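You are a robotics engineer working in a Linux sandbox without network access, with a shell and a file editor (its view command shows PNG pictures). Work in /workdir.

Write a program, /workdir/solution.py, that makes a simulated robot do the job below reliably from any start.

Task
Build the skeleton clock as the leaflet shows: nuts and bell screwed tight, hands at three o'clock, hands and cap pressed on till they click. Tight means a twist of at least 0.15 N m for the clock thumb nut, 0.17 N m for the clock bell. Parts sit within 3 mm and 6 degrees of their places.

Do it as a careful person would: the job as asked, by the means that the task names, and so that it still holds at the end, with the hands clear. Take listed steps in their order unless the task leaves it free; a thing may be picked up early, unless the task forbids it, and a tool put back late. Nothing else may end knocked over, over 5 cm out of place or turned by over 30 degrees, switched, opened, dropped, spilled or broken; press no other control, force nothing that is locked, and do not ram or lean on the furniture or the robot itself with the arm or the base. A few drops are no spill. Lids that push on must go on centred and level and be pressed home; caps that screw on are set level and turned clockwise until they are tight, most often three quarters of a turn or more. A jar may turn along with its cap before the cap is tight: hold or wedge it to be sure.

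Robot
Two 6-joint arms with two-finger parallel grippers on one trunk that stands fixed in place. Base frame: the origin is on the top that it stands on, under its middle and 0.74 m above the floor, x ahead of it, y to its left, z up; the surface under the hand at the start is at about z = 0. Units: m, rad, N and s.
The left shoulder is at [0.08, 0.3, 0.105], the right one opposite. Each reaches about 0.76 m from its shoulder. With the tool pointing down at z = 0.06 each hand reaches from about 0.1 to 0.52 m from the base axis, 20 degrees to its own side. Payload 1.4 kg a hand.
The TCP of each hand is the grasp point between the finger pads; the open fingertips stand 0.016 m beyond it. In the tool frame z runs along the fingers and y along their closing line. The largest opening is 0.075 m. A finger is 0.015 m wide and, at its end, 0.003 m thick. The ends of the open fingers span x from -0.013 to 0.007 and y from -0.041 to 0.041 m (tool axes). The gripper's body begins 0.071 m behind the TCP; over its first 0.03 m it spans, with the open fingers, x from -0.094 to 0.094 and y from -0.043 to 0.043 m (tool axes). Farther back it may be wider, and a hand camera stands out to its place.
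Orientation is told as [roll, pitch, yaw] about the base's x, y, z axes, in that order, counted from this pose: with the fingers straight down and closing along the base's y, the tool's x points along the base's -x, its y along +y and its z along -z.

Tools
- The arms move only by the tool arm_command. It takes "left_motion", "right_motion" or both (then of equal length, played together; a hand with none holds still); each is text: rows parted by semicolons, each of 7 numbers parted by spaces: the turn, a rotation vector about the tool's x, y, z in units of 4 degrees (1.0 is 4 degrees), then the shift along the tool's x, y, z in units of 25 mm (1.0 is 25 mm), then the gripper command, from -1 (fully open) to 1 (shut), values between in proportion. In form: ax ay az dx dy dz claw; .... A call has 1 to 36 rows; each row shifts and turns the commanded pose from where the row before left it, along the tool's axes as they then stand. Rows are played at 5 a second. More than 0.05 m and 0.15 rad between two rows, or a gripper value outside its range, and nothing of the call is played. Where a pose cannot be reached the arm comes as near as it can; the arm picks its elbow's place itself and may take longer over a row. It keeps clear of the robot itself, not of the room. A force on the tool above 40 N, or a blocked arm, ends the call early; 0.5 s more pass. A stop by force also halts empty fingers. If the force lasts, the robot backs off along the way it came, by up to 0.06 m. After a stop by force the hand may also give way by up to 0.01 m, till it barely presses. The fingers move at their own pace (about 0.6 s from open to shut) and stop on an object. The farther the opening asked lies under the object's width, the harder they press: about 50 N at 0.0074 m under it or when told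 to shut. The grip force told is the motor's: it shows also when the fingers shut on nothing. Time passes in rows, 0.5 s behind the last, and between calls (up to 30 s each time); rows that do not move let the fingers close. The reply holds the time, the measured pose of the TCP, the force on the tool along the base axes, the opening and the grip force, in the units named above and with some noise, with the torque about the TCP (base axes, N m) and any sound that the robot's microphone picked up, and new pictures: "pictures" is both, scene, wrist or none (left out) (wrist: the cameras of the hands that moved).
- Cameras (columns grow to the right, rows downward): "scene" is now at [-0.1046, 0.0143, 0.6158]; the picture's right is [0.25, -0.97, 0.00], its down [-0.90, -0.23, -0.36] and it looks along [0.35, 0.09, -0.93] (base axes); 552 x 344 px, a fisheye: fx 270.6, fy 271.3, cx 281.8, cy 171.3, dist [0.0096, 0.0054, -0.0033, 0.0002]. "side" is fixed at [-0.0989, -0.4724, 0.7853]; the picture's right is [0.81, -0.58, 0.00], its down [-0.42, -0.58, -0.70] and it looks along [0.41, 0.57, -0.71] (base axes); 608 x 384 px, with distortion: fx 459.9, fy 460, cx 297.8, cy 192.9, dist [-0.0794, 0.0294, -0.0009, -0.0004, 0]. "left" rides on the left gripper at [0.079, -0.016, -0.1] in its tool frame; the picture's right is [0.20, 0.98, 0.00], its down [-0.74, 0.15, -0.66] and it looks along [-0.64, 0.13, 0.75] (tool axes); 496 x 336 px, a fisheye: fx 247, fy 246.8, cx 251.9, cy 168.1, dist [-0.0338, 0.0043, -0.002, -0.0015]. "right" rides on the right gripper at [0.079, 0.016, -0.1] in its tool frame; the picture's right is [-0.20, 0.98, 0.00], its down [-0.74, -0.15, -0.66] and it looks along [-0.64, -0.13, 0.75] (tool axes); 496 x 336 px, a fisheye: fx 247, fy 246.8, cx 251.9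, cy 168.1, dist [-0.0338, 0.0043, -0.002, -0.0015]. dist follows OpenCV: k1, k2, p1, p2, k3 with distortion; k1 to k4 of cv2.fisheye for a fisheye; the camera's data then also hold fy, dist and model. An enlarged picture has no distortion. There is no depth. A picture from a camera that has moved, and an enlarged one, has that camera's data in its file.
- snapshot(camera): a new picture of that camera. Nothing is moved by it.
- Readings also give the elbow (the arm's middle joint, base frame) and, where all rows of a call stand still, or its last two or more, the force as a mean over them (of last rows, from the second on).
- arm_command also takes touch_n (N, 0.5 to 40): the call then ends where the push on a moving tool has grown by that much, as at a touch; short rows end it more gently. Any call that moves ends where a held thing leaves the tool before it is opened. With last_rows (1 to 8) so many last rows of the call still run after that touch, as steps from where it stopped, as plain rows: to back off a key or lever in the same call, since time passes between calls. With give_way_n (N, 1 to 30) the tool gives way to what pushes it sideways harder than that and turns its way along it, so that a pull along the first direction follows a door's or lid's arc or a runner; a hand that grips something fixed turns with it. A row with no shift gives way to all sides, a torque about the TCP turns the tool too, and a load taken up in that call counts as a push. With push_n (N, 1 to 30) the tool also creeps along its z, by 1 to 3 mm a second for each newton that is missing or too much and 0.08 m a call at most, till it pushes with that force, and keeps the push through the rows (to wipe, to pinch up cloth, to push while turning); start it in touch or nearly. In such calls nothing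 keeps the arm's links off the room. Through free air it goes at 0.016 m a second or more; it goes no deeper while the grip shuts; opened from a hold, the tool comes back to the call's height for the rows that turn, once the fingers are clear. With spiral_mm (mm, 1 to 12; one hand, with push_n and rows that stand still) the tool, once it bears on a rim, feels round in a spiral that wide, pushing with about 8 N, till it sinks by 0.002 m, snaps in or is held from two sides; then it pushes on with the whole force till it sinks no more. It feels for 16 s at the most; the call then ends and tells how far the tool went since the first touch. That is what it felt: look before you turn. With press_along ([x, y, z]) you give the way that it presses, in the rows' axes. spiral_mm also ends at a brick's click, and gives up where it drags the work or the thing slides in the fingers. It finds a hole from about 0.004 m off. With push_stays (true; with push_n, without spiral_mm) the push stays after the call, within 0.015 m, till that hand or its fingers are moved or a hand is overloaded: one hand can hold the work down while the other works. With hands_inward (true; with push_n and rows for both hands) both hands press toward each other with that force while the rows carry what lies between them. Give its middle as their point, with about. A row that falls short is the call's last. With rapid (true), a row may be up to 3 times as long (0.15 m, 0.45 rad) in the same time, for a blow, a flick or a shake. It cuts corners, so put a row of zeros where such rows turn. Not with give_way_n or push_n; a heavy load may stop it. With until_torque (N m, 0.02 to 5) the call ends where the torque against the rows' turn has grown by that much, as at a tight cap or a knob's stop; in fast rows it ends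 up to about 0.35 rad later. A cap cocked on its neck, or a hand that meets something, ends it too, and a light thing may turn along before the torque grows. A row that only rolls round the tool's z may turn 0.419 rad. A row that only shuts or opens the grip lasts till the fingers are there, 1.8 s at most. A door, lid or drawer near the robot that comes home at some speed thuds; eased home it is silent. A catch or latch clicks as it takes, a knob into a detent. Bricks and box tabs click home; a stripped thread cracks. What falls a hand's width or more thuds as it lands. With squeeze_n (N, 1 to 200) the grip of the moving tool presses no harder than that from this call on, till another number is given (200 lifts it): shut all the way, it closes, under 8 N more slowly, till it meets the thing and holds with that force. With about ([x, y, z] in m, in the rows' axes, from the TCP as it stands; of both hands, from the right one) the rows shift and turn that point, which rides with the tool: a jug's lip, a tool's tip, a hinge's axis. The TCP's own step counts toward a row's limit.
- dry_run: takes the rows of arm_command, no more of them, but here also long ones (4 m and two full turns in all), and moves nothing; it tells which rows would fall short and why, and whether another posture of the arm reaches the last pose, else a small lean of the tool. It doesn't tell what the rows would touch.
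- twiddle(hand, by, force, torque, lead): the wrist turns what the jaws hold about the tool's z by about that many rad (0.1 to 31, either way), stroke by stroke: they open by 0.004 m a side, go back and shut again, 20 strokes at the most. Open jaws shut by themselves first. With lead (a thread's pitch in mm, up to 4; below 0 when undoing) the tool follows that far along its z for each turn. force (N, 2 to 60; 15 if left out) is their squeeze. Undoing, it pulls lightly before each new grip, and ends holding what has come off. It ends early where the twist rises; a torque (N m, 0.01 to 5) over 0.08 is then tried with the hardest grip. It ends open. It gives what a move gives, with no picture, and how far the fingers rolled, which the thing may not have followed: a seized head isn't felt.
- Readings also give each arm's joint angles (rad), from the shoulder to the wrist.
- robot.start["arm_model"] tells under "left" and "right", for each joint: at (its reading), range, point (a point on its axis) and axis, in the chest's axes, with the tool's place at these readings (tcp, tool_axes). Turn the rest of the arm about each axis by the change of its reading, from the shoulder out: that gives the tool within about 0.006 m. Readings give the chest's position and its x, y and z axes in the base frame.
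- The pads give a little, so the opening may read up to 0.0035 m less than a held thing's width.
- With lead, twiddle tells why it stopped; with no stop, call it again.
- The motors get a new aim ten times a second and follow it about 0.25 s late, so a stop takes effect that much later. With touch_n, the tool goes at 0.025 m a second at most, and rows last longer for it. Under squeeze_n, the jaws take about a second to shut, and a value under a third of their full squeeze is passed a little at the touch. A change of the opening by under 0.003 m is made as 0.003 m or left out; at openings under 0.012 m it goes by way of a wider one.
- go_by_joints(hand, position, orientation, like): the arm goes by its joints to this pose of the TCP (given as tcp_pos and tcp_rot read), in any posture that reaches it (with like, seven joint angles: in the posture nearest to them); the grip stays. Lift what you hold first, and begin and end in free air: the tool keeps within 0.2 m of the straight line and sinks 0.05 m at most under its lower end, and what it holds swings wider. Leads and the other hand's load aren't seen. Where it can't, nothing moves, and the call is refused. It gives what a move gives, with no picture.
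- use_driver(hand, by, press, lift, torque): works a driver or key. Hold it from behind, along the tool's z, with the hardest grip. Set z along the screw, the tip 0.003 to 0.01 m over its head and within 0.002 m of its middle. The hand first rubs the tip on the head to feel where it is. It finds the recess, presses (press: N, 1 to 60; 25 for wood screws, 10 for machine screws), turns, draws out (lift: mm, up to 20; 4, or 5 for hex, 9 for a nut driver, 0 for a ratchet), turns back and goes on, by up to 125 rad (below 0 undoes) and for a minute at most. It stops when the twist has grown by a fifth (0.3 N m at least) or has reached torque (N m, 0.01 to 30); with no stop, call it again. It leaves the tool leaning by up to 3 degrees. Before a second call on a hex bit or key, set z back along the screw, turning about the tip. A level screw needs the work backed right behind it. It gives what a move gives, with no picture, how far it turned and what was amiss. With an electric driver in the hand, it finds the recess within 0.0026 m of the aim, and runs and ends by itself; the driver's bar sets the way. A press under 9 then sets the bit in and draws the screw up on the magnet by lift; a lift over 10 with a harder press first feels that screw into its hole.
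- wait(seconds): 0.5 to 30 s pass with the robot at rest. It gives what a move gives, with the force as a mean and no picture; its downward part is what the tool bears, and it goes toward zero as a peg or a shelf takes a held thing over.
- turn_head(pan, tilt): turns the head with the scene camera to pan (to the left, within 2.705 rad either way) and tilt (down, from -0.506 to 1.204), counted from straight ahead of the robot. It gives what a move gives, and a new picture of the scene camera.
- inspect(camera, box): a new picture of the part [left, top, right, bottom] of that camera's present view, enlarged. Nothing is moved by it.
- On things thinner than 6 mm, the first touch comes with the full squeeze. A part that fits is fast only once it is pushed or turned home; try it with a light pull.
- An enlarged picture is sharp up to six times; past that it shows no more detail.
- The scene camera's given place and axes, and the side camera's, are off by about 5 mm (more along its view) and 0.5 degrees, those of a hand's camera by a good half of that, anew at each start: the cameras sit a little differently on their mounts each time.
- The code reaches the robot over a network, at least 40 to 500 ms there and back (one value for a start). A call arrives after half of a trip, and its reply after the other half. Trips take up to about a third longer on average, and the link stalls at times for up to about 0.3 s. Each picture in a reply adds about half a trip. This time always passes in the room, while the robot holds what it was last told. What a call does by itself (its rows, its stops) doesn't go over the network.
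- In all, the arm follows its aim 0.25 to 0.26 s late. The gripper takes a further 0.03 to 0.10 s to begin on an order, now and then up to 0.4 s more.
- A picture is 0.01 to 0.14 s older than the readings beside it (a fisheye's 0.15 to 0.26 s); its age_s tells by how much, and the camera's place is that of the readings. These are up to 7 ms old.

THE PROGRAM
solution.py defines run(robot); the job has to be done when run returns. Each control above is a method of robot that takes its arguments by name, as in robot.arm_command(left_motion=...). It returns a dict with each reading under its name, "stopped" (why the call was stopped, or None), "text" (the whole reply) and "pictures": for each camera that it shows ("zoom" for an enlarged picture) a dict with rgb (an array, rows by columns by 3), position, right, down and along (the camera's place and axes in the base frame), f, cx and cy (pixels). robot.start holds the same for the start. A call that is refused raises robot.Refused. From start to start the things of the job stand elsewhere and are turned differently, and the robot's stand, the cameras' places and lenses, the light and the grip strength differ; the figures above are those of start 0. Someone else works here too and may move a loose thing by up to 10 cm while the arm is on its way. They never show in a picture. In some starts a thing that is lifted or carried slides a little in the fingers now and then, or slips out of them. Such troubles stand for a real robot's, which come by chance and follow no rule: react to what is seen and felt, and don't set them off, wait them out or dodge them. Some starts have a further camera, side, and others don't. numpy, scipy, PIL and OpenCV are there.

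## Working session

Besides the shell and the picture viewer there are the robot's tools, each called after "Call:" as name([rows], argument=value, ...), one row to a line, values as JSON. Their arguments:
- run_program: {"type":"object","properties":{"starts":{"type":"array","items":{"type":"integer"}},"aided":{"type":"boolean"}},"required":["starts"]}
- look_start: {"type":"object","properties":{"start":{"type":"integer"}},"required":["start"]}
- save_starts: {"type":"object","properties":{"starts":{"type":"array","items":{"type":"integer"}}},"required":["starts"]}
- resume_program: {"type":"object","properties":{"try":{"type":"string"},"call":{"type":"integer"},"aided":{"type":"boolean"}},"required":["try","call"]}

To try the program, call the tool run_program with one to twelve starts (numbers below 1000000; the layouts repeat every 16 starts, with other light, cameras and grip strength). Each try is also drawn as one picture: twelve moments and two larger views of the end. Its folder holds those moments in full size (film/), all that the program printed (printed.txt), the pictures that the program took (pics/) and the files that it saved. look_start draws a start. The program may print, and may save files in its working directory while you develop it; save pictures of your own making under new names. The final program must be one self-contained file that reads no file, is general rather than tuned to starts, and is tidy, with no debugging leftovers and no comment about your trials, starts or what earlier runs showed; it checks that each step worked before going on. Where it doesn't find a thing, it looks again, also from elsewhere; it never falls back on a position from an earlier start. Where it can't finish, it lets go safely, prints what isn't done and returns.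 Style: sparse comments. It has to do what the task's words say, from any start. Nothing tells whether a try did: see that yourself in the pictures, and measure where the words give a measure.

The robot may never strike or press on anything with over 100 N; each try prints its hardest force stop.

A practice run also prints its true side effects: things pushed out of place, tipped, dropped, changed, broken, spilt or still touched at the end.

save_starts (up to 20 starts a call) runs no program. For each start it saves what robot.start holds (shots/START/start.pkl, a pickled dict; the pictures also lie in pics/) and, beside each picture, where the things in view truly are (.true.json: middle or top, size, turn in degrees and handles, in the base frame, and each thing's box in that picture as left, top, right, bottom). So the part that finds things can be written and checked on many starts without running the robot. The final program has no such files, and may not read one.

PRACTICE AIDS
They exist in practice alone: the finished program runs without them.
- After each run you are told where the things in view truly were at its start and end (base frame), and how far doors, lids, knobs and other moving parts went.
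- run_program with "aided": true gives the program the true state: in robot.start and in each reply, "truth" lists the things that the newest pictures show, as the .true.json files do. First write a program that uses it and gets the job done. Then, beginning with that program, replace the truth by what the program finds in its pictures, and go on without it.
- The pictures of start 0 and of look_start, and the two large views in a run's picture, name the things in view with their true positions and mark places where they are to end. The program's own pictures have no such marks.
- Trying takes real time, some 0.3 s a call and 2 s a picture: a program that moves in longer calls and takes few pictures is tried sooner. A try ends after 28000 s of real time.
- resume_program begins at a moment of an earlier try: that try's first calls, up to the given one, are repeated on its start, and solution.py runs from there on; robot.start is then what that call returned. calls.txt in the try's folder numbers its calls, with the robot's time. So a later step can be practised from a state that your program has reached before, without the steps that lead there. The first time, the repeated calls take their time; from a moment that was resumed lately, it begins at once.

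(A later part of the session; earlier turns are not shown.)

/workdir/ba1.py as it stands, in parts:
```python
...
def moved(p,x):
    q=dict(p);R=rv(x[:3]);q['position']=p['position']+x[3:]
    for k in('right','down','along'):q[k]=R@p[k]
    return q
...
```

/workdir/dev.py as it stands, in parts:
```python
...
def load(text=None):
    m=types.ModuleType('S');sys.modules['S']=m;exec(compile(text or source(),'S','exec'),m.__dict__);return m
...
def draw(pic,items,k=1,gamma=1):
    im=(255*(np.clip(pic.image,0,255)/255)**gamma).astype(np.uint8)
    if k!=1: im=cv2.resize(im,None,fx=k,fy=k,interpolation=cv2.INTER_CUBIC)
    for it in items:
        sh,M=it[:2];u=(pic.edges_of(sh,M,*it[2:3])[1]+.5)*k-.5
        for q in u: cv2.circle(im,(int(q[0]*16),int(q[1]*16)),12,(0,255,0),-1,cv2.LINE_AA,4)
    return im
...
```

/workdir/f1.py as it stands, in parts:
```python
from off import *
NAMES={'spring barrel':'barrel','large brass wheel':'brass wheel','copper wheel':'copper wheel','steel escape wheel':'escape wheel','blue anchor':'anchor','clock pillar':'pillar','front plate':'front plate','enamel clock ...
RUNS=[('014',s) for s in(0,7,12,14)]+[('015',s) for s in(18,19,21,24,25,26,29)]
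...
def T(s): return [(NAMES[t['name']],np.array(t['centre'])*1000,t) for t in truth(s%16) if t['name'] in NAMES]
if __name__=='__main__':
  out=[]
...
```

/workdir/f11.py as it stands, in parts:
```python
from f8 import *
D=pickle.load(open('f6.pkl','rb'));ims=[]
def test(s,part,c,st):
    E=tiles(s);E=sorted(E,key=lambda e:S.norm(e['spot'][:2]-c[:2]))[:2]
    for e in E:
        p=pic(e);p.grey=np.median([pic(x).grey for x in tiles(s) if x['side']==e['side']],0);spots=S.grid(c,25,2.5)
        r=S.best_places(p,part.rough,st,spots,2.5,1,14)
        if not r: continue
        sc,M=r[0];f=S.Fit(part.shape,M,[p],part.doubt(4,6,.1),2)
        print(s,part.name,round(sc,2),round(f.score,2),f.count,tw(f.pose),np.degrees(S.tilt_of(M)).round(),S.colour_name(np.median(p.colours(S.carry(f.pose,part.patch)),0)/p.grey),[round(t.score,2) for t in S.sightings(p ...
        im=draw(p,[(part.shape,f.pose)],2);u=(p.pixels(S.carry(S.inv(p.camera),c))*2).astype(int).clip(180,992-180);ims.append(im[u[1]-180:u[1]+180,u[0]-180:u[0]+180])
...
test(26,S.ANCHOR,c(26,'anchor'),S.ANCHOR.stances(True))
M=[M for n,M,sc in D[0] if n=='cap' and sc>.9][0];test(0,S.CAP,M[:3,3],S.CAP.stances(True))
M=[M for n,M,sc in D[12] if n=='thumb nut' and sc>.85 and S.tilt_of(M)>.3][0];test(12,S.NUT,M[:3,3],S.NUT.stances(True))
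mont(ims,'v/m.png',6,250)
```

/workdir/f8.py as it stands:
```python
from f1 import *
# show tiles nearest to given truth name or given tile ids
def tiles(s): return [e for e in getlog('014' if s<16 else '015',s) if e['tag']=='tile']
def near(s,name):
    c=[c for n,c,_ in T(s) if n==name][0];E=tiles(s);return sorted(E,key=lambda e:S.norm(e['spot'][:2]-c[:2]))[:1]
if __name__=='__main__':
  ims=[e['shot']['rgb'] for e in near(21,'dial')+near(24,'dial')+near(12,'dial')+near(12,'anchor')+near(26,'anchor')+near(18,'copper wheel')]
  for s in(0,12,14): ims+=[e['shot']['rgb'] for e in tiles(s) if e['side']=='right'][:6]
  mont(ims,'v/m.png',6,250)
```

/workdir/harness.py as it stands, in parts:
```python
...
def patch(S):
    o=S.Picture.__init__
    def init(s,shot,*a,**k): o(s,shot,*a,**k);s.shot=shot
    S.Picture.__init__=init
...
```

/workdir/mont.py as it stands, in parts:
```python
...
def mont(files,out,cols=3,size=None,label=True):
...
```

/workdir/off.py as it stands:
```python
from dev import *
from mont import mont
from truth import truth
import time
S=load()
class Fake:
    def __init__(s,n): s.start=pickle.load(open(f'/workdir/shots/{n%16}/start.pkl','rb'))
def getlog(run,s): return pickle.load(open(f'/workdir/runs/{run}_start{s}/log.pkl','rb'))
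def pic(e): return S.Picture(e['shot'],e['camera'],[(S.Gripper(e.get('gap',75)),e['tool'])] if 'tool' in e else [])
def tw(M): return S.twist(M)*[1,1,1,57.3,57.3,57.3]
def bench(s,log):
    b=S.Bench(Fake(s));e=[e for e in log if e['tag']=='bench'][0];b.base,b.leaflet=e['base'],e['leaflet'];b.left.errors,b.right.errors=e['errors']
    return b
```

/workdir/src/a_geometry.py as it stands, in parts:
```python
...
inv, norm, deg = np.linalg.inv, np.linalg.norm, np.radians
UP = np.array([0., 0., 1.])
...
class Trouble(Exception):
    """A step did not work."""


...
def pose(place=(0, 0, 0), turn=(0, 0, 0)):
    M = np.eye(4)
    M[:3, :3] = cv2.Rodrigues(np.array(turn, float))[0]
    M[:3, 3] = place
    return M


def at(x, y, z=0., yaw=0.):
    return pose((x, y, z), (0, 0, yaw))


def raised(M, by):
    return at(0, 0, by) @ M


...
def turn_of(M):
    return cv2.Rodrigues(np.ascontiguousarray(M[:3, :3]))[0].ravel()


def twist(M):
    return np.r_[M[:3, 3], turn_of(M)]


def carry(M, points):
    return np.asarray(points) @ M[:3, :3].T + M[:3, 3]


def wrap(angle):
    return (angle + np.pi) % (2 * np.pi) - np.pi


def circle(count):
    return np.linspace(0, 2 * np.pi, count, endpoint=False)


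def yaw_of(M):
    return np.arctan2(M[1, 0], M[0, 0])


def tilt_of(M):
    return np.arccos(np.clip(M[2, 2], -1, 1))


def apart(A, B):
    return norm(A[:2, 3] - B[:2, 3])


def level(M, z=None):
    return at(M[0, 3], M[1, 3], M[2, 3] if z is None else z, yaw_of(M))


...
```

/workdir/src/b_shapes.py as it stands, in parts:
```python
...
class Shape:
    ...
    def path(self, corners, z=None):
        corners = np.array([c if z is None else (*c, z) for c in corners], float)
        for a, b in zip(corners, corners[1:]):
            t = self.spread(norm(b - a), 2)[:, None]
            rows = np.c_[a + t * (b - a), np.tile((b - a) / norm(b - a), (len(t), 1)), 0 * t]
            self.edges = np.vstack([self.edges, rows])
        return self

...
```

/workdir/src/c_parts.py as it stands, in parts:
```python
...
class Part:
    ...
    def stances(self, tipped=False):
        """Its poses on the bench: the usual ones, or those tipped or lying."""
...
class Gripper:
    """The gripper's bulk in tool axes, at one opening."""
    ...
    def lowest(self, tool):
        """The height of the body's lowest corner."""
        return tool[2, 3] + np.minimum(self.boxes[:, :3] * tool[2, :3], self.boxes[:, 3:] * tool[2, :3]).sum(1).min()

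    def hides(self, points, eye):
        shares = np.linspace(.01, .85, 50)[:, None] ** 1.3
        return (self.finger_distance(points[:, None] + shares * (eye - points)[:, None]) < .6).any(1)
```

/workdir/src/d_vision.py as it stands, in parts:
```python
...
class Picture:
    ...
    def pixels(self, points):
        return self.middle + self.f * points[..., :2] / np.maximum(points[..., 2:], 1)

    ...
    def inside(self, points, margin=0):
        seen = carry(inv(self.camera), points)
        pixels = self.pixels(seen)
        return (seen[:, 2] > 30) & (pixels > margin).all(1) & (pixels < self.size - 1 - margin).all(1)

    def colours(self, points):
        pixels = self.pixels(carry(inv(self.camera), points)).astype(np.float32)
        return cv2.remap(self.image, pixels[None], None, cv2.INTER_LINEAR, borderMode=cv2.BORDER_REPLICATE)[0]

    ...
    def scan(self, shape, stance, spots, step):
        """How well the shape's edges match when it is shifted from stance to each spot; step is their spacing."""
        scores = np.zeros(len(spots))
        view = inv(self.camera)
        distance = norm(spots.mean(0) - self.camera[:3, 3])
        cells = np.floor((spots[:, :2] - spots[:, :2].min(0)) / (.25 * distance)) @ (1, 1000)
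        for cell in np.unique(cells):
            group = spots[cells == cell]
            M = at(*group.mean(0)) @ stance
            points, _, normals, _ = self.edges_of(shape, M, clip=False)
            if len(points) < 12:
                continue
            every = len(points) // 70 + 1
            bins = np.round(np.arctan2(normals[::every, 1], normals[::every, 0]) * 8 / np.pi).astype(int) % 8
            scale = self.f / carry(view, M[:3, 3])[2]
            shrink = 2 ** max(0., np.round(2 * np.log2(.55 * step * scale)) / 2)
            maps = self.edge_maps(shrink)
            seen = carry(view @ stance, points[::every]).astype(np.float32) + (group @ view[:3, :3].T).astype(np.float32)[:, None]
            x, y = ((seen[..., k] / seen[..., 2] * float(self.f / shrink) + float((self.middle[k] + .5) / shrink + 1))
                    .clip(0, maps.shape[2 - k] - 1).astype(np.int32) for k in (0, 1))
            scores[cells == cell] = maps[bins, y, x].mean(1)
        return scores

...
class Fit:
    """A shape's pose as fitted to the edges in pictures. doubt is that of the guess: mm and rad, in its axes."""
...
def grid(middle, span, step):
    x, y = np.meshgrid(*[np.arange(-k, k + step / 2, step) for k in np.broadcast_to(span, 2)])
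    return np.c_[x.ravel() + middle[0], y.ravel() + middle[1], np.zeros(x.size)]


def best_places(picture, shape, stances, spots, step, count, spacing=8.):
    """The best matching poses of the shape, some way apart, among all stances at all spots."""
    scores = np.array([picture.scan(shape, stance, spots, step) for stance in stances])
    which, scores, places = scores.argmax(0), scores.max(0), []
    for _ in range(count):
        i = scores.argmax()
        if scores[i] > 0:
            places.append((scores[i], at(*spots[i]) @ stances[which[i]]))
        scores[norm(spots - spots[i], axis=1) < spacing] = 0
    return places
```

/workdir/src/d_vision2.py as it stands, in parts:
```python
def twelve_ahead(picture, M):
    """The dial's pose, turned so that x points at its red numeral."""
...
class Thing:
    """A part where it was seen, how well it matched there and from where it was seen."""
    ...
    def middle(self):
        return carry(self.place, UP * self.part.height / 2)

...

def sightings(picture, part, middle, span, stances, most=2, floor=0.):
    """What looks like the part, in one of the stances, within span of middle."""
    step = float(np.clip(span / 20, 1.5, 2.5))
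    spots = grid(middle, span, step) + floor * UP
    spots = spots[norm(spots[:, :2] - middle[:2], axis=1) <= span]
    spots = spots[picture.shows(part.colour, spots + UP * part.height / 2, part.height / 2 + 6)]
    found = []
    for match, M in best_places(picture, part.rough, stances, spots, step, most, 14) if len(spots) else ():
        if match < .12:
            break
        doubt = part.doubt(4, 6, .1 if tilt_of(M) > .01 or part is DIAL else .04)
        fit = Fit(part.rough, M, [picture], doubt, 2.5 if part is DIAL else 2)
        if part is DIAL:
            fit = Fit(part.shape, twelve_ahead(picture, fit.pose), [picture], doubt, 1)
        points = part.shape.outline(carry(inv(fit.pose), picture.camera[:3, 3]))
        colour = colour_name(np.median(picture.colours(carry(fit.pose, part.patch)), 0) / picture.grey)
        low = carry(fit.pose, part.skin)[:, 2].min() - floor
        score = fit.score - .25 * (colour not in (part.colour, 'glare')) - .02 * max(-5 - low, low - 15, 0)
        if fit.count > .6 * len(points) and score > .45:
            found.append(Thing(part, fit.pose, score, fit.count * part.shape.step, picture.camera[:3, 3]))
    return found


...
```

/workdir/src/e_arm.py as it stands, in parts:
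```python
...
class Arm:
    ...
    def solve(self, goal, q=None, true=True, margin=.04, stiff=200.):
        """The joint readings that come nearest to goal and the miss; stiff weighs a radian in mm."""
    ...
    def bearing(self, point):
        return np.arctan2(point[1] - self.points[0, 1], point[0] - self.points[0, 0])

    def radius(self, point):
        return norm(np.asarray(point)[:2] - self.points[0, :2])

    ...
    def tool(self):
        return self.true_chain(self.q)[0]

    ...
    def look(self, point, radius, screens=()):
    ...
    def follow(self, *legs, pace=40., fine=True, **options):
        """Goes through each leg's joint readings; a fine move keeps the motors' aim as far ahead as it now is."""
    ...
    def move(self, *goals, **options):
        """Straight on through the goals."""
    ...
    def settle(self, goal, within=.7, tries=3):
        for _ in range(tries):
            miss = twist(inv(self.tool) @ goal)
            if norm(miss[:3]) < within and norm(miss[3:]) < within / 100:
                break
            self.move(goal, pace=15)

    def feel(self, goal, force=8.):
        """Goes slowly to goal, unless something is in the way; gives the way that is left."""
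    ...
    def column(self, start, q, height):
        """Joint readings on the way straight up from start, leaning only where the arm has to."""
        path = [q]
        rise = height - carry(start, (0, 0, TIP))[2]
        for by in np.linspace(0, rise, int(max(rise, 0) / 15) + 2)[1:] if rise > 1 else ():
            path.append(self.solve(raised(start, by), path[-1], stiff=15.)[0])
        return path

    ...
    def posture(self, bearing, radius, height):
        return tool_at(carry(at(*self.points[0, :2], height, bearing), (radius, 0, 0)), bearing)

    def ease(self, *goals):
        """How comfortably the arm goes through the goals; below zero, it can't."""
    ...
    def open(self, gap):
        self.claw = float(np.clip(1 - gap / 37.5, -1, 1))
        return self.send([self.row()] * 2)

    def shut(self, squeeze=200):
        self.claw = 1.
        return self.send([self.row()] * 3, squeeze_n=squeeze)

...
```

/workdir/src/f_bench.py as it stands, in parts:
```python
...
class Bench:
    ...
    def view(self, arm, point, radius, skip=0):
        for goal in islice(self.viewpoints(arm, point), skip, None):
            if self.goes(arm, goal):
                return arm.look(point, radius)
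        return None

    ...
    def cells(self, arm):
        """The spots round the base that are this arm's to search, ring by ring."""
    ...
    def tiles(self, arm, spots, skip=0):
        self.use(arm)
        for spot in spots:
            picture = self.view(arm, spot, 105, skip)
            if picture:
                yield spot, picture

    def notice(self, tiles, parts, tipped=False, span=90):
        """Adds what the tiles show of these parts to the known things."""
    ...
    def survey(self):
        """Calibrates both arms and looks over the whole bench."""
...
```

View /workdir/v/m.png

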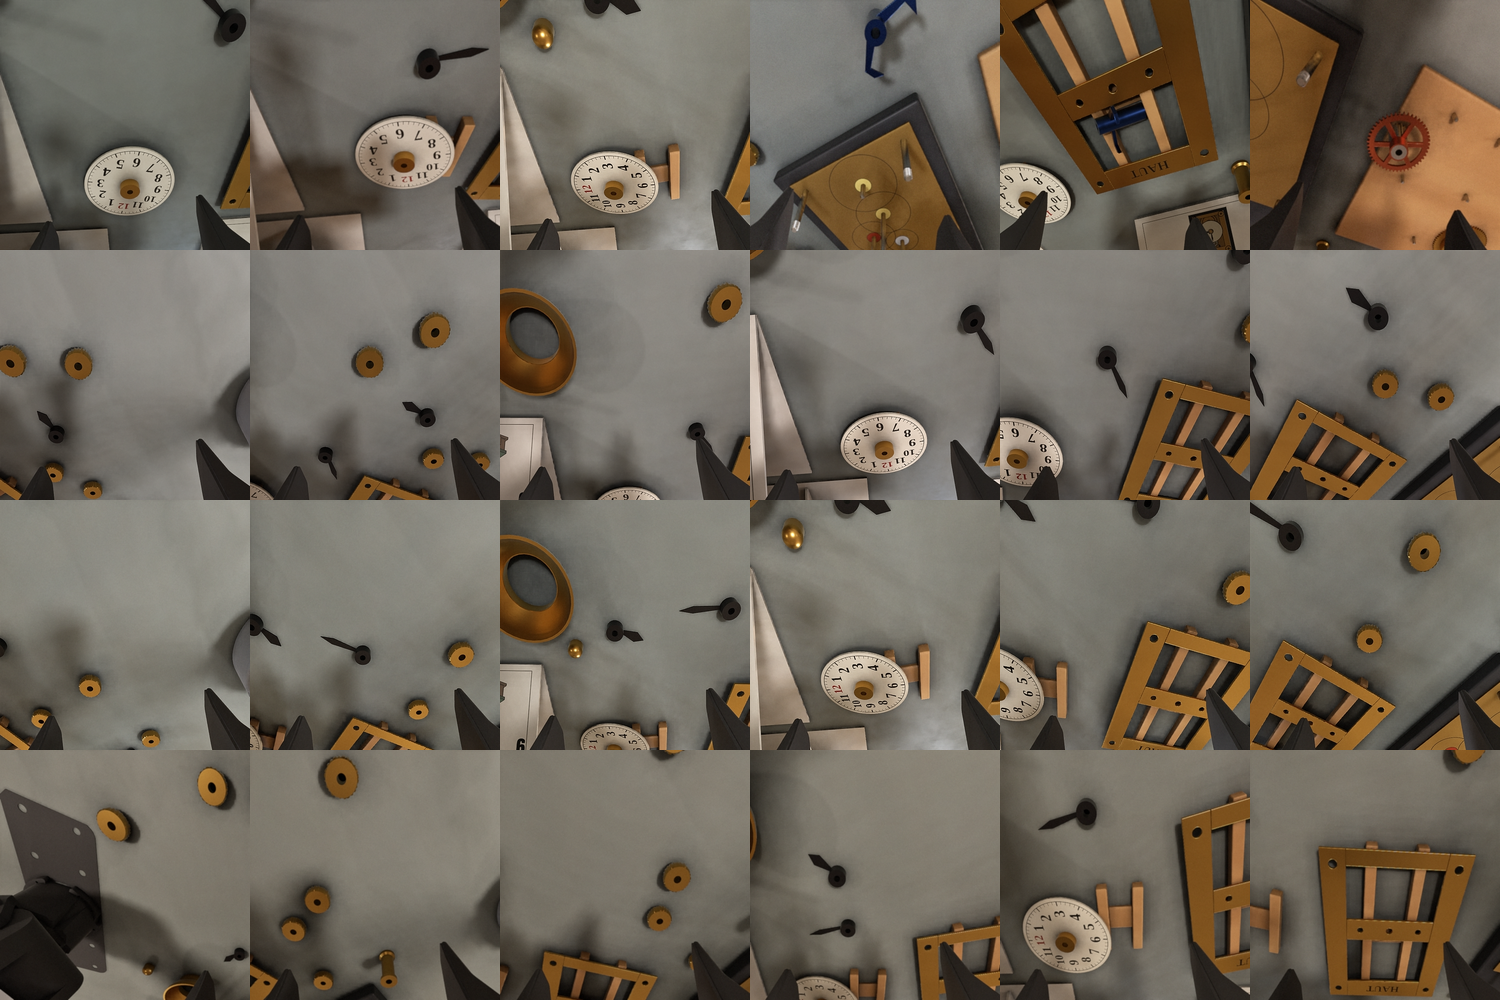

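```bash
cd /workdir && python - <<'E'
p='src/d_vision.py';t=open(p).read()
t=t.replace("scores[cells == cell] = maps[bins, y, x].mean(1)","scores[cells == cell] = maps[bins, y, x].mean(1) * min(1, len(points) / (.7 * len(shape.edges)))")
a=t.index('    which, scores, places');
t=t[:a]+'''    turns, places = np.array(stances)[:, :3, :3], []
    for _ in range(count):
        k, i = np.unravel_index(scores.argmax(), scores.shape)
        if scores[k, i] > 0:
            places.append((scores[k, i], at(*spots[i]) @ stances[k]))
        scores[np.ix_(norm(turns - turns[k], axis=(1, 2)) < .35, norm(spots - spots[i], axis=1) < spacing)] = 0
    return places


'''
open(p,'w').write(t)
p='src/d_vision2.py';t=open(p).read()
t=t.replace("stances, most=2, floor=0.):","stances, floor=0.):")
t=t.replace('''    found = []
    for match''','''    found, most = [], 3 if len(stances) < 30 else 14
    for match''')
t=t.replace('''        doubt = part.doubt(4, 6, .1 if tilt_of(M) > .01 or part is DIAL else .04)
        fit = Fit(part.rough, M, [picture], doubt, 2.5 if part is DIAL else 2)
''','''        tipped = tilt_of(M) > .01 or part is DIAL
        doubt = part.doubt(4, 6, .15 if tipped else .04)
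        fit = Fit(part.rough, M, [picture], doubt, 2.5 if tipped else 2)
''')
t=t.replace("if fit.count > .6 * len(points) and","if fit.count > max(.6 * len(points), .4 * len(part.shape.edges)) and")
open(p,'w').write(t)
t=open('f11.py').read()
t=t.replace("r=S.best_places(p,part.rough,st,spots,2.5,1,14)","r=S.best_places(p,part.rough,st,spots,2.5,14,14)").replace("sc,M=r[0];f=S.Fit(part.shape,M,[p],part.doubt(4,6,.1),2)","f,sc,M=max([(S.Fit(part.shape,M,[p],part.doubt(4,6,.15),2.5),sc,M) for sc,M in r],key=lambda x:x[0].score)").replace("D[0]","D[0][1]").replace("D[12]","D[12][1]").replace("round(t.score,2)","float(round(t.score,2))")
t=t.replace("D=pickle.load(open('f6.pkl','rb'))","D={k:(0,v) for k,v in pickle.load(open('f6.pkl','rb')).items()}")
open('f11.py','w').write(t)
E
python - <<'E'
import pickle;D=pickle.load(open('/workdir/f6.pkl','rb'));print(D.keys(),str(D[0])[:200])
E
python f11.py
```

```text
Traceback (most recent call last):
  File "<stdin>", line 1, in <module>
AttributeError: 'list' object has no attribute 'keys'
Traceback (most recent call last):
  File "/workdir/f11.py", line 2, in <module>
    D={k:(0,v) for k,v in pickle.load(open('f6.pkl','rb')).items()};ims=[]
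                          ^^^^^^^^^^^^^^^^^^^^^^^^^^^^^^^^^^^^^^
AttributeError: 'list' object has no attribute 'items'
```

```bash
cd /workdir && python - <<'E'
t=open('f11.py').read()
t=t.replace("D={k:(0,v) for k,v in pickle.load(open('f6.pkl','rb')).items()};","")
a=t.index("M=[M for n,M,sc in D[0]");b=t.index("mont(ims")
t=t[:a]+'''for s,part,cut in((0,S.CAP,.8),(12,S.NUT,.8)):
    st=part.stances(True)
    for e in tiles(s):
        if e['side']!='right': continue
        p=pic(e);p.grey=np.median([pic(x).grey for x in tiles(s)[-14:]],0)
        for t in S.sightings(p,part,e['spot'],90,st):
            if t.score>cut and S.tilt_of(t.place)>.3:
                print(s,round(t.score,2),tw(t.place));im=draw(p,[(part.shape,t.place)],2);u=(p.pixels(S.carry(S.inv(p.camera),t.middle))*2).astype(int).clip(180,992-180);ims.append(im[u[1]-180:u[1]+180,u[0]-180:u[0]+180]);break
ims=ims[:18]
'''+t[b:]
open('f11.py','w').write(t)
E
python f11.py
```

```text
25 brass wheel 0.37 0.83 274 [449.44 269.57   5.66  -1.6   30.36 161.97] 24.0 brass [0.58, 0.83, 0.83, 0.53]
25 brass wheel 0.34 0.89 278 [450.59 269.74   5.8   -1.9   30.13 162.04] 24.0 brass [0.51, 0.51, 0.89, 0.89, 0.47, 0.5]
19 pillar 0.33 0.49 312 [347.02 241.89   8.09   1.59 127.6  125.51] 90.0 brass [0.73, 0.66, 0.46, 0.74, 0.46, 0.53]
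19 pillar 0.35 0.59 318 [ 337.01  250.15   13.29   -2.42 -114.94 -136.62] 72.0 brass [0.59, 0.5]
24 pillar 0.3 0.62 260 [189.6  376.98   5.97  68.34 -72.32 -71.19] 90.0 brass [0.63, 0.53]
24 pillar 0.38 0.66 304 [188.9  376.14   9.04  67.52 -70.81 -71.65] 90.0 brass [0.46, 0.66, 0.65, 0.56]
26 anchor 0.4 0.62 333 [ 386.     64.82    8.78   50.97   68.06 -118.3 ] 72.0 blue [0.58, 0.5, 0.69, 0.48, 0.5, 0.5, 0.62, 0.5]
26 anchor 0.38 0.64 196 [375.73  64.75  31.25  82.8   70.3   79.34] 90.0 black []
12 0.81 [205.17 -68.71   5.34  32.17 -25.59 -49.41]
12 0.84 [ 424.02  -53.07   13.83   -2.68  -97.7  -148.17]
12 0.84 [437.12 -97.14  11.93  -2.43  95.7  149.19]
12 0.84 [453.56 -52.49   9.03  -2.23  95.04 149.46]
```

View /workdir/v/m.png

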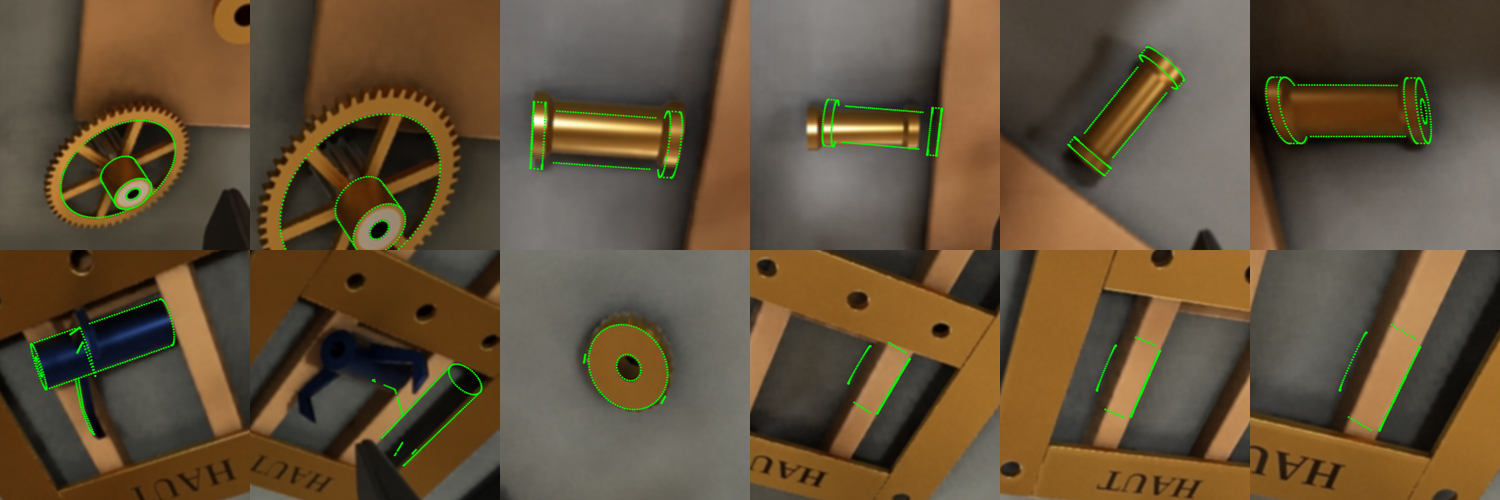

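```bash
cd /workdir && python - <<'E'
p='src/d_vision2.py';t=open(p).read()
t=t.replace("        score = fit.score - .25 * (colour not in (part.colour, 'glare')) - .02 * max(-5 - low, low - 15, 0)\n",
"        score = fit.score - .25 * (colour not in (part.colour, 'glare')) - .02 * max(-5 - low, low - 15, 0)\n        score -= .2 * (tipped and part in (NUT, CAP))\n")
open(p,'w').write(t)
E
cat > src/g_hands.py <<'E'
# ---------------------------------------------------------------- picking and placing

LEANS = (.1, .25, -.05, .4, -.2, .55, -.4, .7, -.6, .85, -.8, -.95, 1.)
WAYS = circle(24)


def backed(tool, by):
    """The tool drawn back by so much, as nearly upward as it can without a finger brushing what is between them."""
    way = UP - tool[:3, 1] * tool[2, 1]
    return at(*by * way / norm(way)) @ tool


def turned_like(M, other):
    """M, turned about its own z to be nearest to the other."""
    R = M[:3, :3].T @ other[:3, :3]
    return M @ at(0, 0, 0, np.arctan2(R[1, 0] - R[0, 1], R[0, 0] + R[1, 1]))


class Handler(Bench):
    """Finds, picks up and sets down parts. While a part is held, hold is its pose in tool axes."""
    hold = None

    def find(self, part):
        """The likeliest loose part of that kind; if none is known, the bench is searched again."""
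        for skip, arm in product((1, 2, 0), (self.left, self.right)):
            if self.loose(part, .5):
                break
            print(f'Searching for the {part.name}.')
            tiles = []
            for tile in self.tiles(arm, self.cells(arm), skip):
                tiles.append(tile)
                self.notice([tile], [part])
                if self.loose(part, .7):
                    break
            else:
                self.notice(tiles, [part], tipped=True)
        if not self.loose(part, .5):
            raise Lost(f'the {part.name} is not to be found')
        sure = self.loose(part, .68)[:part.count]
        return min(sure, key=lambda thing: self.left.radius(thing.middle)) if sure else self.loose(part)[0]

    def seek(self, arm, part, middle):
        """Looks round a spot for a part that has moved."""
        known = len(self.loose(part, .65))
        spots = [middle, *(middle + (70 * np.cos(way), 70 * np.sin(way), 0) for way in circle(4))]
        tiles = []
        for spot in spots:
            picture = self.view(arm, spot, 130)
            if picture:
                tiles.append((spot, picture))
                for tipped in False, True:
                    self.notice(tiles[-1:], [part], tipped, 115)
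                    if len(self.loose(part, .65)) > known:
                        return

    def locate(self, arm, thing, span):
        """Looks closely at a thing and corrects its place; tells whether it is there."""
        part, before = thing.part, thing.place
        picture = arm.look(thing.middle, max(part.radius, part.height / 2) + span + 6)
        loose = part.doubt(span, 4, .08)
        fits = [Fit(part.shape, before, [picture], loose, 2)]
        if span > 5 or fits[0].score < .6:
            stances = [at(0, 0, z) @ at(*-before[:2, 3]) @ before for z in (-4, 0, 4)]
            for _, M in best_places(picture, part.rough, stances, grid(before[:2, 3], span, 1.5), 1.5, 5, 4):
                fits.append(Fit(part.shape, M, [picture], loose, 1.5))
        fit = max(fits, key=lambda fit: fit.score * min(fit.count, 60))
        if tilt_of(fit.pose) < .05:
            fit = Fit(part.shape, level(fit.pose), [picture], part.doubt(2, 3, .004), .7)
        dbg('locate', picture, part, fit, before)  #DBG
        if fit.score < .52:
            return False
        place = twelve_ahead(picture, fit.pose) if part is DIAL else fit.pose
        if part is DIAL and abs(yaw_of(inv(place) @ fit.pose)) < .2:
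            place = fit.pose
        thing.place, thing.eye = place if part.keyed else turned_like(place, before), picture.camera[:3, 3]
        self.things = [other for other in self.things if other is thing or other.part is PLATE
                       or norm(other.middle - thing.middle) > min(part.radius, 12) + min(other.part.radius, 12) - 4]
        return True

    def merit(self, arm, tool, gap, rise, cloud):
        """How good it is to come down on this pose from rise above it: 1 at best, not above 0 if it can't be done."""
        if -tool[2, 2] < .45 or Gripper(gap).lowest(tool) < 4:
            return -1.
        poses = [backed(tool, by) for by in (rise, rise / 2, 0)]
        room = min(self.room(M, gap, cloud) for M in poses)
        if room < 1:
            return -1.
        heading = wrap(np.arctan2(-tool[0, 1], tool[1, 1]) - arm.bearing(tool[:3, 3]))
        return -1. if abs(heading) > 2.3 else min(arm.ease(poses[2], poses[0]), room / 5) * (1 - .04 * abs(heading))

    def plan(self, arm, thing, target, rise, free, leans=LEANS, liking=lambda goal: 1.):
        """The best (merit, grasp, goal) to take the thing to target; if free, the goal may be turned any way."""
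        part, cloud, best = thing.part, self.cloud(arm, thing), (0., None, None)
        first = np.arctan2(thing.place[2, 1], thing.place[2, 0]) if tilt_of(thing.place) > .05 else 0
        ways = [np.pi / 2, -np.pi / 2] if part is PLATE else first + WAYS
        for lean in leans:
            worth = 1 - .35 * abs(lean - .1)
            if best[0] > worth - .12:
                break
            grasps = [part.grasp(way, lean) for way in ways]
            takes = [self.merit(arm, thing.place @ grasp, part.width + 12, part.height - part.grip + 12, cloud)
                     * (.6 < abs(thing.place @ grasp)[2, 2] or abs(thing.place @ grasp)[2, 1] < .2)
                     * all(norm(turn_of(inv(bar) @ thing.place @ grasp)) > .4 for bar in thing.barred) for grasp in grasps]
            if max(takes) <= 0:
                continue
            puts = [self.merit(arm, target @ grasp, part.width + 7, rise, cloud) if free or take > 0 else 0
                    for take, grasp in zip(takes, grasps)]
            for i, turn in product(range(len(ways)), range(len(ways)) if free else (0,)):
                put, goal = puts[(i + turn) % len(ways)], target @ at(0, 0, 0, WAYS[turn])
                merit = worth * (min(takes[i], put) + .1 * (takes[i] + put)) / 1.2
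                if min(takes[i], put) > .05 and merit > best[0] and merit * liking(goal) > best[0]:
                    best = merit * liking(goal), grasps[i], goal
        return best

    def pick(self, arm, thing, grasp):
        """Takes the thing up; if it is not as planned, notes what was seen and gives up."""
        part, planned = thing.part, thing.place
        clear = part.height - part.grip
        self.use(arm)
        arm.open(min(part.width + 13, 75))
        thing.barred.append(planned @ grasp)
        self.go(arm, backed(planned @ grasp, clear + 22), then=[planned @ grasp], but=thing)
        for span, rise in (20, clear + 6), (4, clear + 3):
            if not self.locate(arm, thing, span):
                self.things.remove(thing)
                self.seek(arm, part, thing.middle)
                raise Trouble(f'the {part.name} is not where it was')
            if norm(turn_of(inv(planned) @ thing.place)) > .15 or apart(planned, thing.place) > 15:
                thing.barred.pop()
                raise Trouble(f'the {part.name} lies otherwise than it seemed')
            arm.settle(backed(thing.place @ grasp, rise), 1.)
        if arm.feel(thing.place @ grasp) > 2.5:
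            arm.move(backed(arm.tool, clear + 10), pace=15)
            raise Trouble(f'something is in the way by the {part.name}')
        arm.settle(thing.place @ grasp, 1.2, 1)
        arm.shut()
        st(arm, 'shut')  #DBG
        if not -4 < arm.gap - part.width < 1.5:
            self.release(arm, part, clear + 10, 13)
            raise Trouble(f'the fingers missed the {part.name}')
        self.things.remove(thing)
        self.hold = inv(arm.tool) @ thing.place
        self.hold[1, 3] -= carry(self.hold, UP * (part.grip + 4))[1]
        arm.follow(arm.column(arm.tool, arm.q, carry(arm.tool, TIP * UP)[2] + 30)[1:], pace=12)
        self.check_hold(arm, part)

    def check_hold(self, arm, part, picture=None):
        """Measures how the part sits in the fingers."""
        if arm.gap < part.width - 5:
            raise Trouble(f'the {part.name} has slipped from the fingers')
        guess = arm.tool @ self.hold
        picture = picture or arm.look(carry(guess, UP * part.height / 2), max(part.radius, part.height / 2) + 10)
        fit = Fit(part.shape, guess, [picture], part.doubt(1.5, 1.5, .02), 1.5)
        if fit.score < .6:
            pivot = arm.tool @ at(0, 0, TIP - 4)
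            starts = [pivot @ pose((x, 0, z), (0, turn, 0)) @ inv(pivot) @ guess
                      for x, z, turn in product((-3, 0, 3), (-3, 0, 3, 6), (-.3, -.15, 0, .15, .3))]
            other = max((Fit(part.shape, M, [picture], part.doubt(2, 2, .08), 1.5) for M in starts), key=lambda fit: fit.score)
            fit = other if other.score > fit.score + .08 else fit
        dbg('hold', picture, part, fit, guess)  #DBG
        if fit.score > .4:
            self.hold = inv(arm.tool) @ fit.pose

    def release(self, arm, part, rise, by=8):
        arm.open(min(part.width + by, 75))
        self.hold = None
        arm.follow([arm.solve(backed(arm.tool, up), arm.q, stiff=60.)[0] for up in np.linspace(0, rise, 5)[1:]], pace=12)

    def bring(self, arm, part, goal, rise):
        """Carries the held part to rise above goal."""
        self.go(arm, raised(goal, rise) @ inv(self.hold), carry(self.hold, part.skin), then=[goal @ inv(self.hold)])
        self.check_hold(arm, part)

    def set_down(self, arm, part, goal):
        self.bring(arm, part, goal, 14)
        arm.feel(raised(goal, -4) @ inv(self.hold), 5)
        st(arm, 'set down')  #DBG
        thing = Thing(part, arm.tool @ self.hold)
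        self.things.append(thing)
        self.release(arm, part, part.height - part.grip + 20)
        if not self.locate(arm, thing, 8):
            self.things.remove(thing)
            self.seek(arm, part, thing.middle)

    def free_spots(self, arm, thing):
        """Bare places on the bench that the arm and the left one reach, nearest to their liking first."""
        spots = grid((250, 150), (150, 400), 15)
        room = cKDTree(self.cloud(arm, thing)[:, :2]).query(spots[:, :2])[0] - max(thing.part.radius, 22)
        left, own = (np.array([some.radius(spot) for spot in spots]) for some in (self.left, arm))
        cost = np.maximum(abs(left - 290), abs(own - 290)) + .1 * norm(spots - self.base[:3, 3], axis=1) - 2 * np.minimum(room, 30)
        cost[(room < 8) | (np.maximum(left, own) > 430) | (np.minimum(left, own) < 170)] = np.inf
        while np.isfinite(cost.min()):
            spot = spots[cost.argmin()]
            cost[norm(spots - spot, axis=1) < 25] = np.inf
            yield spot

    def is_bare(self, arm, spot, radius):
        self.use(arm)
        picture = self.view(arm, spot, radius + 25)
        if not picture:
            return False
        points = grid(spot, radius, 2)
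        points = points[norm(points - spot, axis=1) < radius]
        points = points[picture.inside(points) & ~Gripper(arm.gap + 4).hides(carry(inv(arm.tool), points), arm.eye[:3, 3])]
        r, g, b = (picture.colours(points) / picture.grey).T
        light = r + g + b
        odd = (abs(r - b) > .09 * light) | (abs(np.log(light / np.median(light))) > .55)
        print('   bare', spot, len(points), odd.mean().round(3))  #DBG
        return len(points) > radius ** 2 / 3 and odd.mean() < .01

    def stage(self, thing, seat):
        """Stands the thing up on a bare spot from which the left hand can take it to its seat."""
        part = thing.part
        for arm in sorted((self.left, self.right), key=lambda arm: arm.radius(thing.middle)):
            for spot in islice(self.free_spots(arm, thing), 8):
                best = yaw_of(seat) + self.left.bearing(spot) - self.left.bearing(seat[:3, 3])
                liking = (lambda goal: .65 + .35 * np.cos(yaw_of(goal) - best)) if part.keyed else lambda goal: 1.
                merit, grasp, goal = self.plan(arm, thing, at(*spot), 15, True, liking=liking)
                if merit and self.is_bare(arm, spot, max(part.radius + 8, 28)):
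                    self.pick(arm, thing, grasp)
                    return self.set_down(arm, part, goal)
        self.things.remove(thing)
        self.seek(self.left if thing.middle[1] > 0 else self.right, part, thing.middle)
        raise Trouble(f'there is no way to take the {part.name}')


E
cat > src/h_build.py <<'E'
# ---------------------------------------------------------------- building

class Builder(Handler):
    """Puts the parts on the clock. Seats are poses in the base's axes; a part is over its pin at rise above its seat."""

    def sight(self, arm, point, part=None):
        """A picture of the clock round a point on it, and the base's pose as it shows there."""
        screens = [(part.shape, arm.tool @ self.hold)] if part else []
        picture = arm.look(carry(self.base, point), 90)
        fit = Fit(self.clock, self.base, [picture], (3, 3, 3, .015, .015, .015), 2, screens)
        if fit.score < .6:
            stances = [at(0, 0, self.base[2, 3], yaw_of(self.base) + turn) for turn in (-.1, -.05, 0, .05, .1)]
            starts = best_places(picture, self.clock, stances, grid(self.base[:2, 3], 30, 2), 2, 4)
            fit = max([fit] + [Fit(self.clock, M, [picture], (3, 3, 3, .015, .015, .03), 2, screens) for _, M in starts],
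                      key=lambda fit: fit.score)
        fit = Fit(self.clock, fit.pose, [picture], (1, 1, 1, .006, .006, .006), .7, screens)
        dbg('base', picture, None, fit, self.base, self.clock, screens)  #DBG
        if fit.score < .45:
            raise Trouble('the clock does not show where it was')
        if apart(fit.pose, self.base) > 4:
            self.base = level(fit.pose, self.base[2, 3])
        return picture, fit.pose

    def line_up(self, arm, part, seat, rise):
        """Brings the held part down to just over its pin, by sight; gives the seat's pose as seen."""
        for gap in 5, 3, 2, 1.5, 1.5, 1.5, 1.5:
            picture, base = self.sight(arm, carry(seat, UP * rise * .6), part)
            self.check_hold(arm, part, picture)
            goal = base @ seat
            miss = twist(inv(raised(goal, rise)) @ arm.tool @ self.hold)
            print('   miss', miss[:3].round(2), np.degrees(miss[3:]).round(2))  #DBG
            if norm(miss[:2]) < .55 and miss[2] < 4.5 and norm(miss[3:5]) < .012 and abs(miss[5]) * part.keyed < .012:
                break
            arm.move(raised(goal, rise + gap) @ inv(self.hold), pace=6)
        return goal

    def thread(self, arm, part, seat, rise):
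        """Lowers the held part onto its pin."""
        for _ in range(3):
            goal = self.line_up(arm, part, seat, rise)
            left = arm.feel(raised(goal, max(rise - 7, -1)) @ inv(self.hold), 6)
            st(arm, f'entered {left:.1f}')  #DBG
            if left < 3:
                break
            arm.move(raised(goal, rise + 8) @ inv(self.hold), pace=8)
        else:
            raise Trouble(f'the {part.name} does not go onto its pin')
        left = arm.feel(raised(goal, -1.5) @ inv(self.hold), 8)
        st(arm, f'lowered {left:.1f}')  #DBG

    def seated(self, arm, part, seat):
        """Where the part is in the base's axes, if it shows on or near its seat."""
        picture, base = self.sight(arm, seat[:3, 3])
        picture = arm.look(carry(base @ seat, UP * part.height / 2), max(part.radius, part.height / 2) + 12, [(self.clock, base)])
        fits = [Fit(part.shape, raised(base @ seat, up), [picture], part.doubt(1, 3, .02), 1.5) for up in (0, 4, 8)]
        fit = max(fits, key=lambda fit: fit.score)
        dbg('seated', picture, part, fit, base @ seat)  #DBG
        return inv(base) @ fit.pose if fit.score > .5 else None

    def fetch(self, part, seat, rise):
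        """Gets such a part into the left hand, held so that it can go to the seat; gives the seat as it will be turned."""
        for _ in range(10):
            try:
                thing = self.find(part)
                merit, grasp, goal = self.plan(self.left, thing, self.base @ seat, rise + 12, not part.keyed)
                print('plan', part.name, thing.middle.round(), round(thing.score, 2), 'merit', round(merit, 2))  #DBG
                if merit > .25:
                    self.pick(self.left, thing, grasp)
                    return inv(self.base) @ goal
                self.stage(thing, self.base @ seat)
            except Trouble as trouble:
                print(f'Trying again: {trouble}.')
        raise Lost(f'the {part.name} could not be picked up')

    def fit(self, part, seat, rise):
        arm = self.left
        seat = self.fetch(part, seat, rise)
        self.bring(arm, part, self.base @ seat, rise + 10)
        self.thread(arm, part, seat, rise)
        self.release(arm, part, part.height - part.grip + 25)
        self.seated(arm, part, seat)
        self.clock.add(part.shape, seat)


def steps():
    wheels = [(part, at(x, y), top) for part, (x, y, top) in zip((BARREL, BRASS, COPPER, ESCAPE, ANCHOR), PINS.values())]
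    return wheels + [(PILLAR, at(x, y), 57) for x, y in STUDS] + [(PLATE, at(0, 0, 44), 44)]
E
python - <<'E'
p='/workdir/src/a_geometry.py';t=open(p).read()
t=t.replace('''    """A step did not work."""
''','''    """A try at a step did not work."""


class Lost(Exception):
    """A step cannot be done."""
''')
open(p,'w').write(t)
E
cat > dbg.py <<'E'
"""dev-only helpers that the #DBG lines call"""
import dev,pickle,numpy as np,cv2,time,os,harness as H,traceback
class D: n=0;robot=None;quiet=False;log=[]
def install(S,robot):
    D.robot=R=H.Rec(robot,False);H.patch(S)
    def tw(M): return S.twist(M)*[1,1,1,57.3,57.3,57.3]
    def f(v,k=1): return '['+' '.join('%.*f'%(k,x) for x in v)+']'
    def dbg(name,p,part,fit,guess,shape=None,screens=()):
        sh=shape or part.shape;fn='%04d_%s'%(R.n,name)
        print('  ',fn,part.name[:6] if part else '','%.2f/%d'%(fit.score,fit.count),f(tw(S.inv(guess)@fit.pose)),'tilt%.0f'%np.degrees(S.tilt_of(fit.pose)))
        cv2.imwrite(fn+'.jpg',dev.draw(p,[(sh,fit.pose,screens)])[...,::-1],[1,80])
        D.log.append(dict(n=R.n,name=name,part=part and part.name,pose=fit.pose,guess=guess,camera=p.camera,f=p.f,cx=p.middle[0],cy=p.middle[1],png=cv2.imencode('.png',p.shot['rgb'])[1],grey=p.grey,gap=getattr(p.screens[0][0],'half',0)*2 if p.screens else 0,tool=p.screens[0][1] if p.screens else None,score=fit.score))
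    def st(A,tag=''): print('  ',R.n,tag,'tip',f(S.carry(A.tool,(0,0,16))),'lag',f(tw(S.inv(A.reading)@A.aim)[:3]),'F',f(A.force),'M',f(A.torque,2),'gap %.1f'%A.gap,(A.reply['stopped'] or '')[:40])
    S.dbg,S.st,S.tw,S.ff=dbg,st,tw,f
    return R
def save(b,name):
    S=dev.sys.modules['S'];parts=S.LOOSE+[S.PLATE]
    class P(pickle.Pickler):
        def persistent_id(s,o):
            if o is D.robot: return 'robot'
            if isinstance(o,S.Part): return o.name
    with open(f'ck_{name}_{D.robot.n}.pkl','wb') as fh: P(fh).dump(b)
    print('== checkpoint',name,D.robot.n,'t=%.0f cpu=%.0f'%(b.left.reply['t'],time.process_time()),flush=True)
def load(path,robot=None):
    S=dev.sys.modules['S'];parts={p.name:p for p in S.LOOSE+[S.PLATE]}
    class U(pickle.Unpickler):
        def persistent_load(s,k): return D.robot if k=='robot' else parts[k]
    b=U(open(path,'rb')).load()
    if D.robot is not None: D.robot.n=int(path.split('_')[-1][:-4])
    return b
def things(b):
    S=dev.sys.modules['S']
    print(' '.join('%s%.2f(%d,%d%s)'%(t.part.name[:3],t.score,*t.middle[:2],',%d°'%np.degrees(S.tilt_of(t.place)) if S.tilt_of(t.place)>.07 else '') for t in sorted(b.things,key=lambda t:t.part.name) if t.score>.55))
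def finish(): pickle.dump(D.log,open('fits.pkl','wb'))
E
cat > solution.py <<'E'
import sys; sys.path.insert(0,'/workdir')
import dev,dbg,traceback,contextlib
def run(robot):
    S=dev.load();R=dbg.install(S,robot)
    with open('out.txt','w',1) as fh, contextlib.redirect_stdout(fh):
      try:
        b=S.Builder(R);b.survey();dbg.things(b);dbg.save(b,'00')
        for i,(part,seat,rise) in enumerate(S.steps()):
            b.fit(part,seat,rise);dbg.save(b,'%02d'%(i+1))
      except Exception: traceback.print_exc(file=fh)
      finally: dbg.finish()
E
cat > p1.py <<'E'
from f1 import *
BY={p.name:p for p in S.LOOSE+[S.PLATE]}
def offline(run,s):
    log=getlog(run,s);b=S.Builder(Fake(s));e=[e for e in log if e['tag']=='bench'][0];b.base,b.leaflet=e['base'],e['leaflet'];b.left.errors,b.right.errors=e['errors']
    b.right.q=b.right.solve(b.right.posture(.1,190,165))[0]
    b.things=[S.Thing(S.PLATE,e['plate'])]+[S.Thing(BY[n],S.at(c[0]-8,c[1],max(c[2]-BY[n].height/2,0),np.radians(t['yaw']+90))) for n,c,t in T(s) if n!='front plate'];return b
if __name__=='__main__':
  for run,s in [RUNS[0],RUNS[7],RUNS[8]]:
    b=offline(run,s);t0=time.time();row=[]
    for part,seat,rise in S.steps():
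        th=b.find(part);m,g,goal=b.plan(b.left,th,b.base@seat,rise+12,not part.keyed)
        row.append('%s %.2f'%(part.name[:3],m)+(' l%.2f'%np.arcsin(g[2,0]) if m else ''));b.things.remove(th);b.clock.add(part.shape,seat)
    print(s,round(time.time()-t0),row)
E
python p1.py
```

```text
0 5 ['bar 0.86 l-0.10', 'bra 0.94 l-0.25', 'cop 1.00 l-0.10', 'esc 1.00 l-0.10', 'anc 0.86 l-0.10', 'pil 0.68 l-0.25', 'pil 0.94 l-0.25', 'pil 0.89 l-0.10', 'pil 0.82 l-0.55', 'fro 0.65 l-0.10']
24 6 ['bar 0.86 l-0.10', 'bra 0.92 l-0.25', 'cop 0.97 l-0.10', 'esc 0.85 l-0.10', 'anc 0.82 l-0.25', 'pil 0.64 l0.40', 'pil 0.94 l-0.25', 'pil 0.94 l-0.25', 'pil 0.87 l-0.40', 'fro 0.31 l-0.25']
25 10 ['bar 0.86 l-0.10', 'bra 0.89 l-0.40', 'cop 0.94 l-0.25', 'esc 0.44 l0.20', 'anc 0.55 l-0.70', 'pil 0.00', 'pil 0.82 l-0.25', 'pil 0.92 l-0.25', 'pil 0.83 l-0.25', 'fro 0.26 l-0.25']
```

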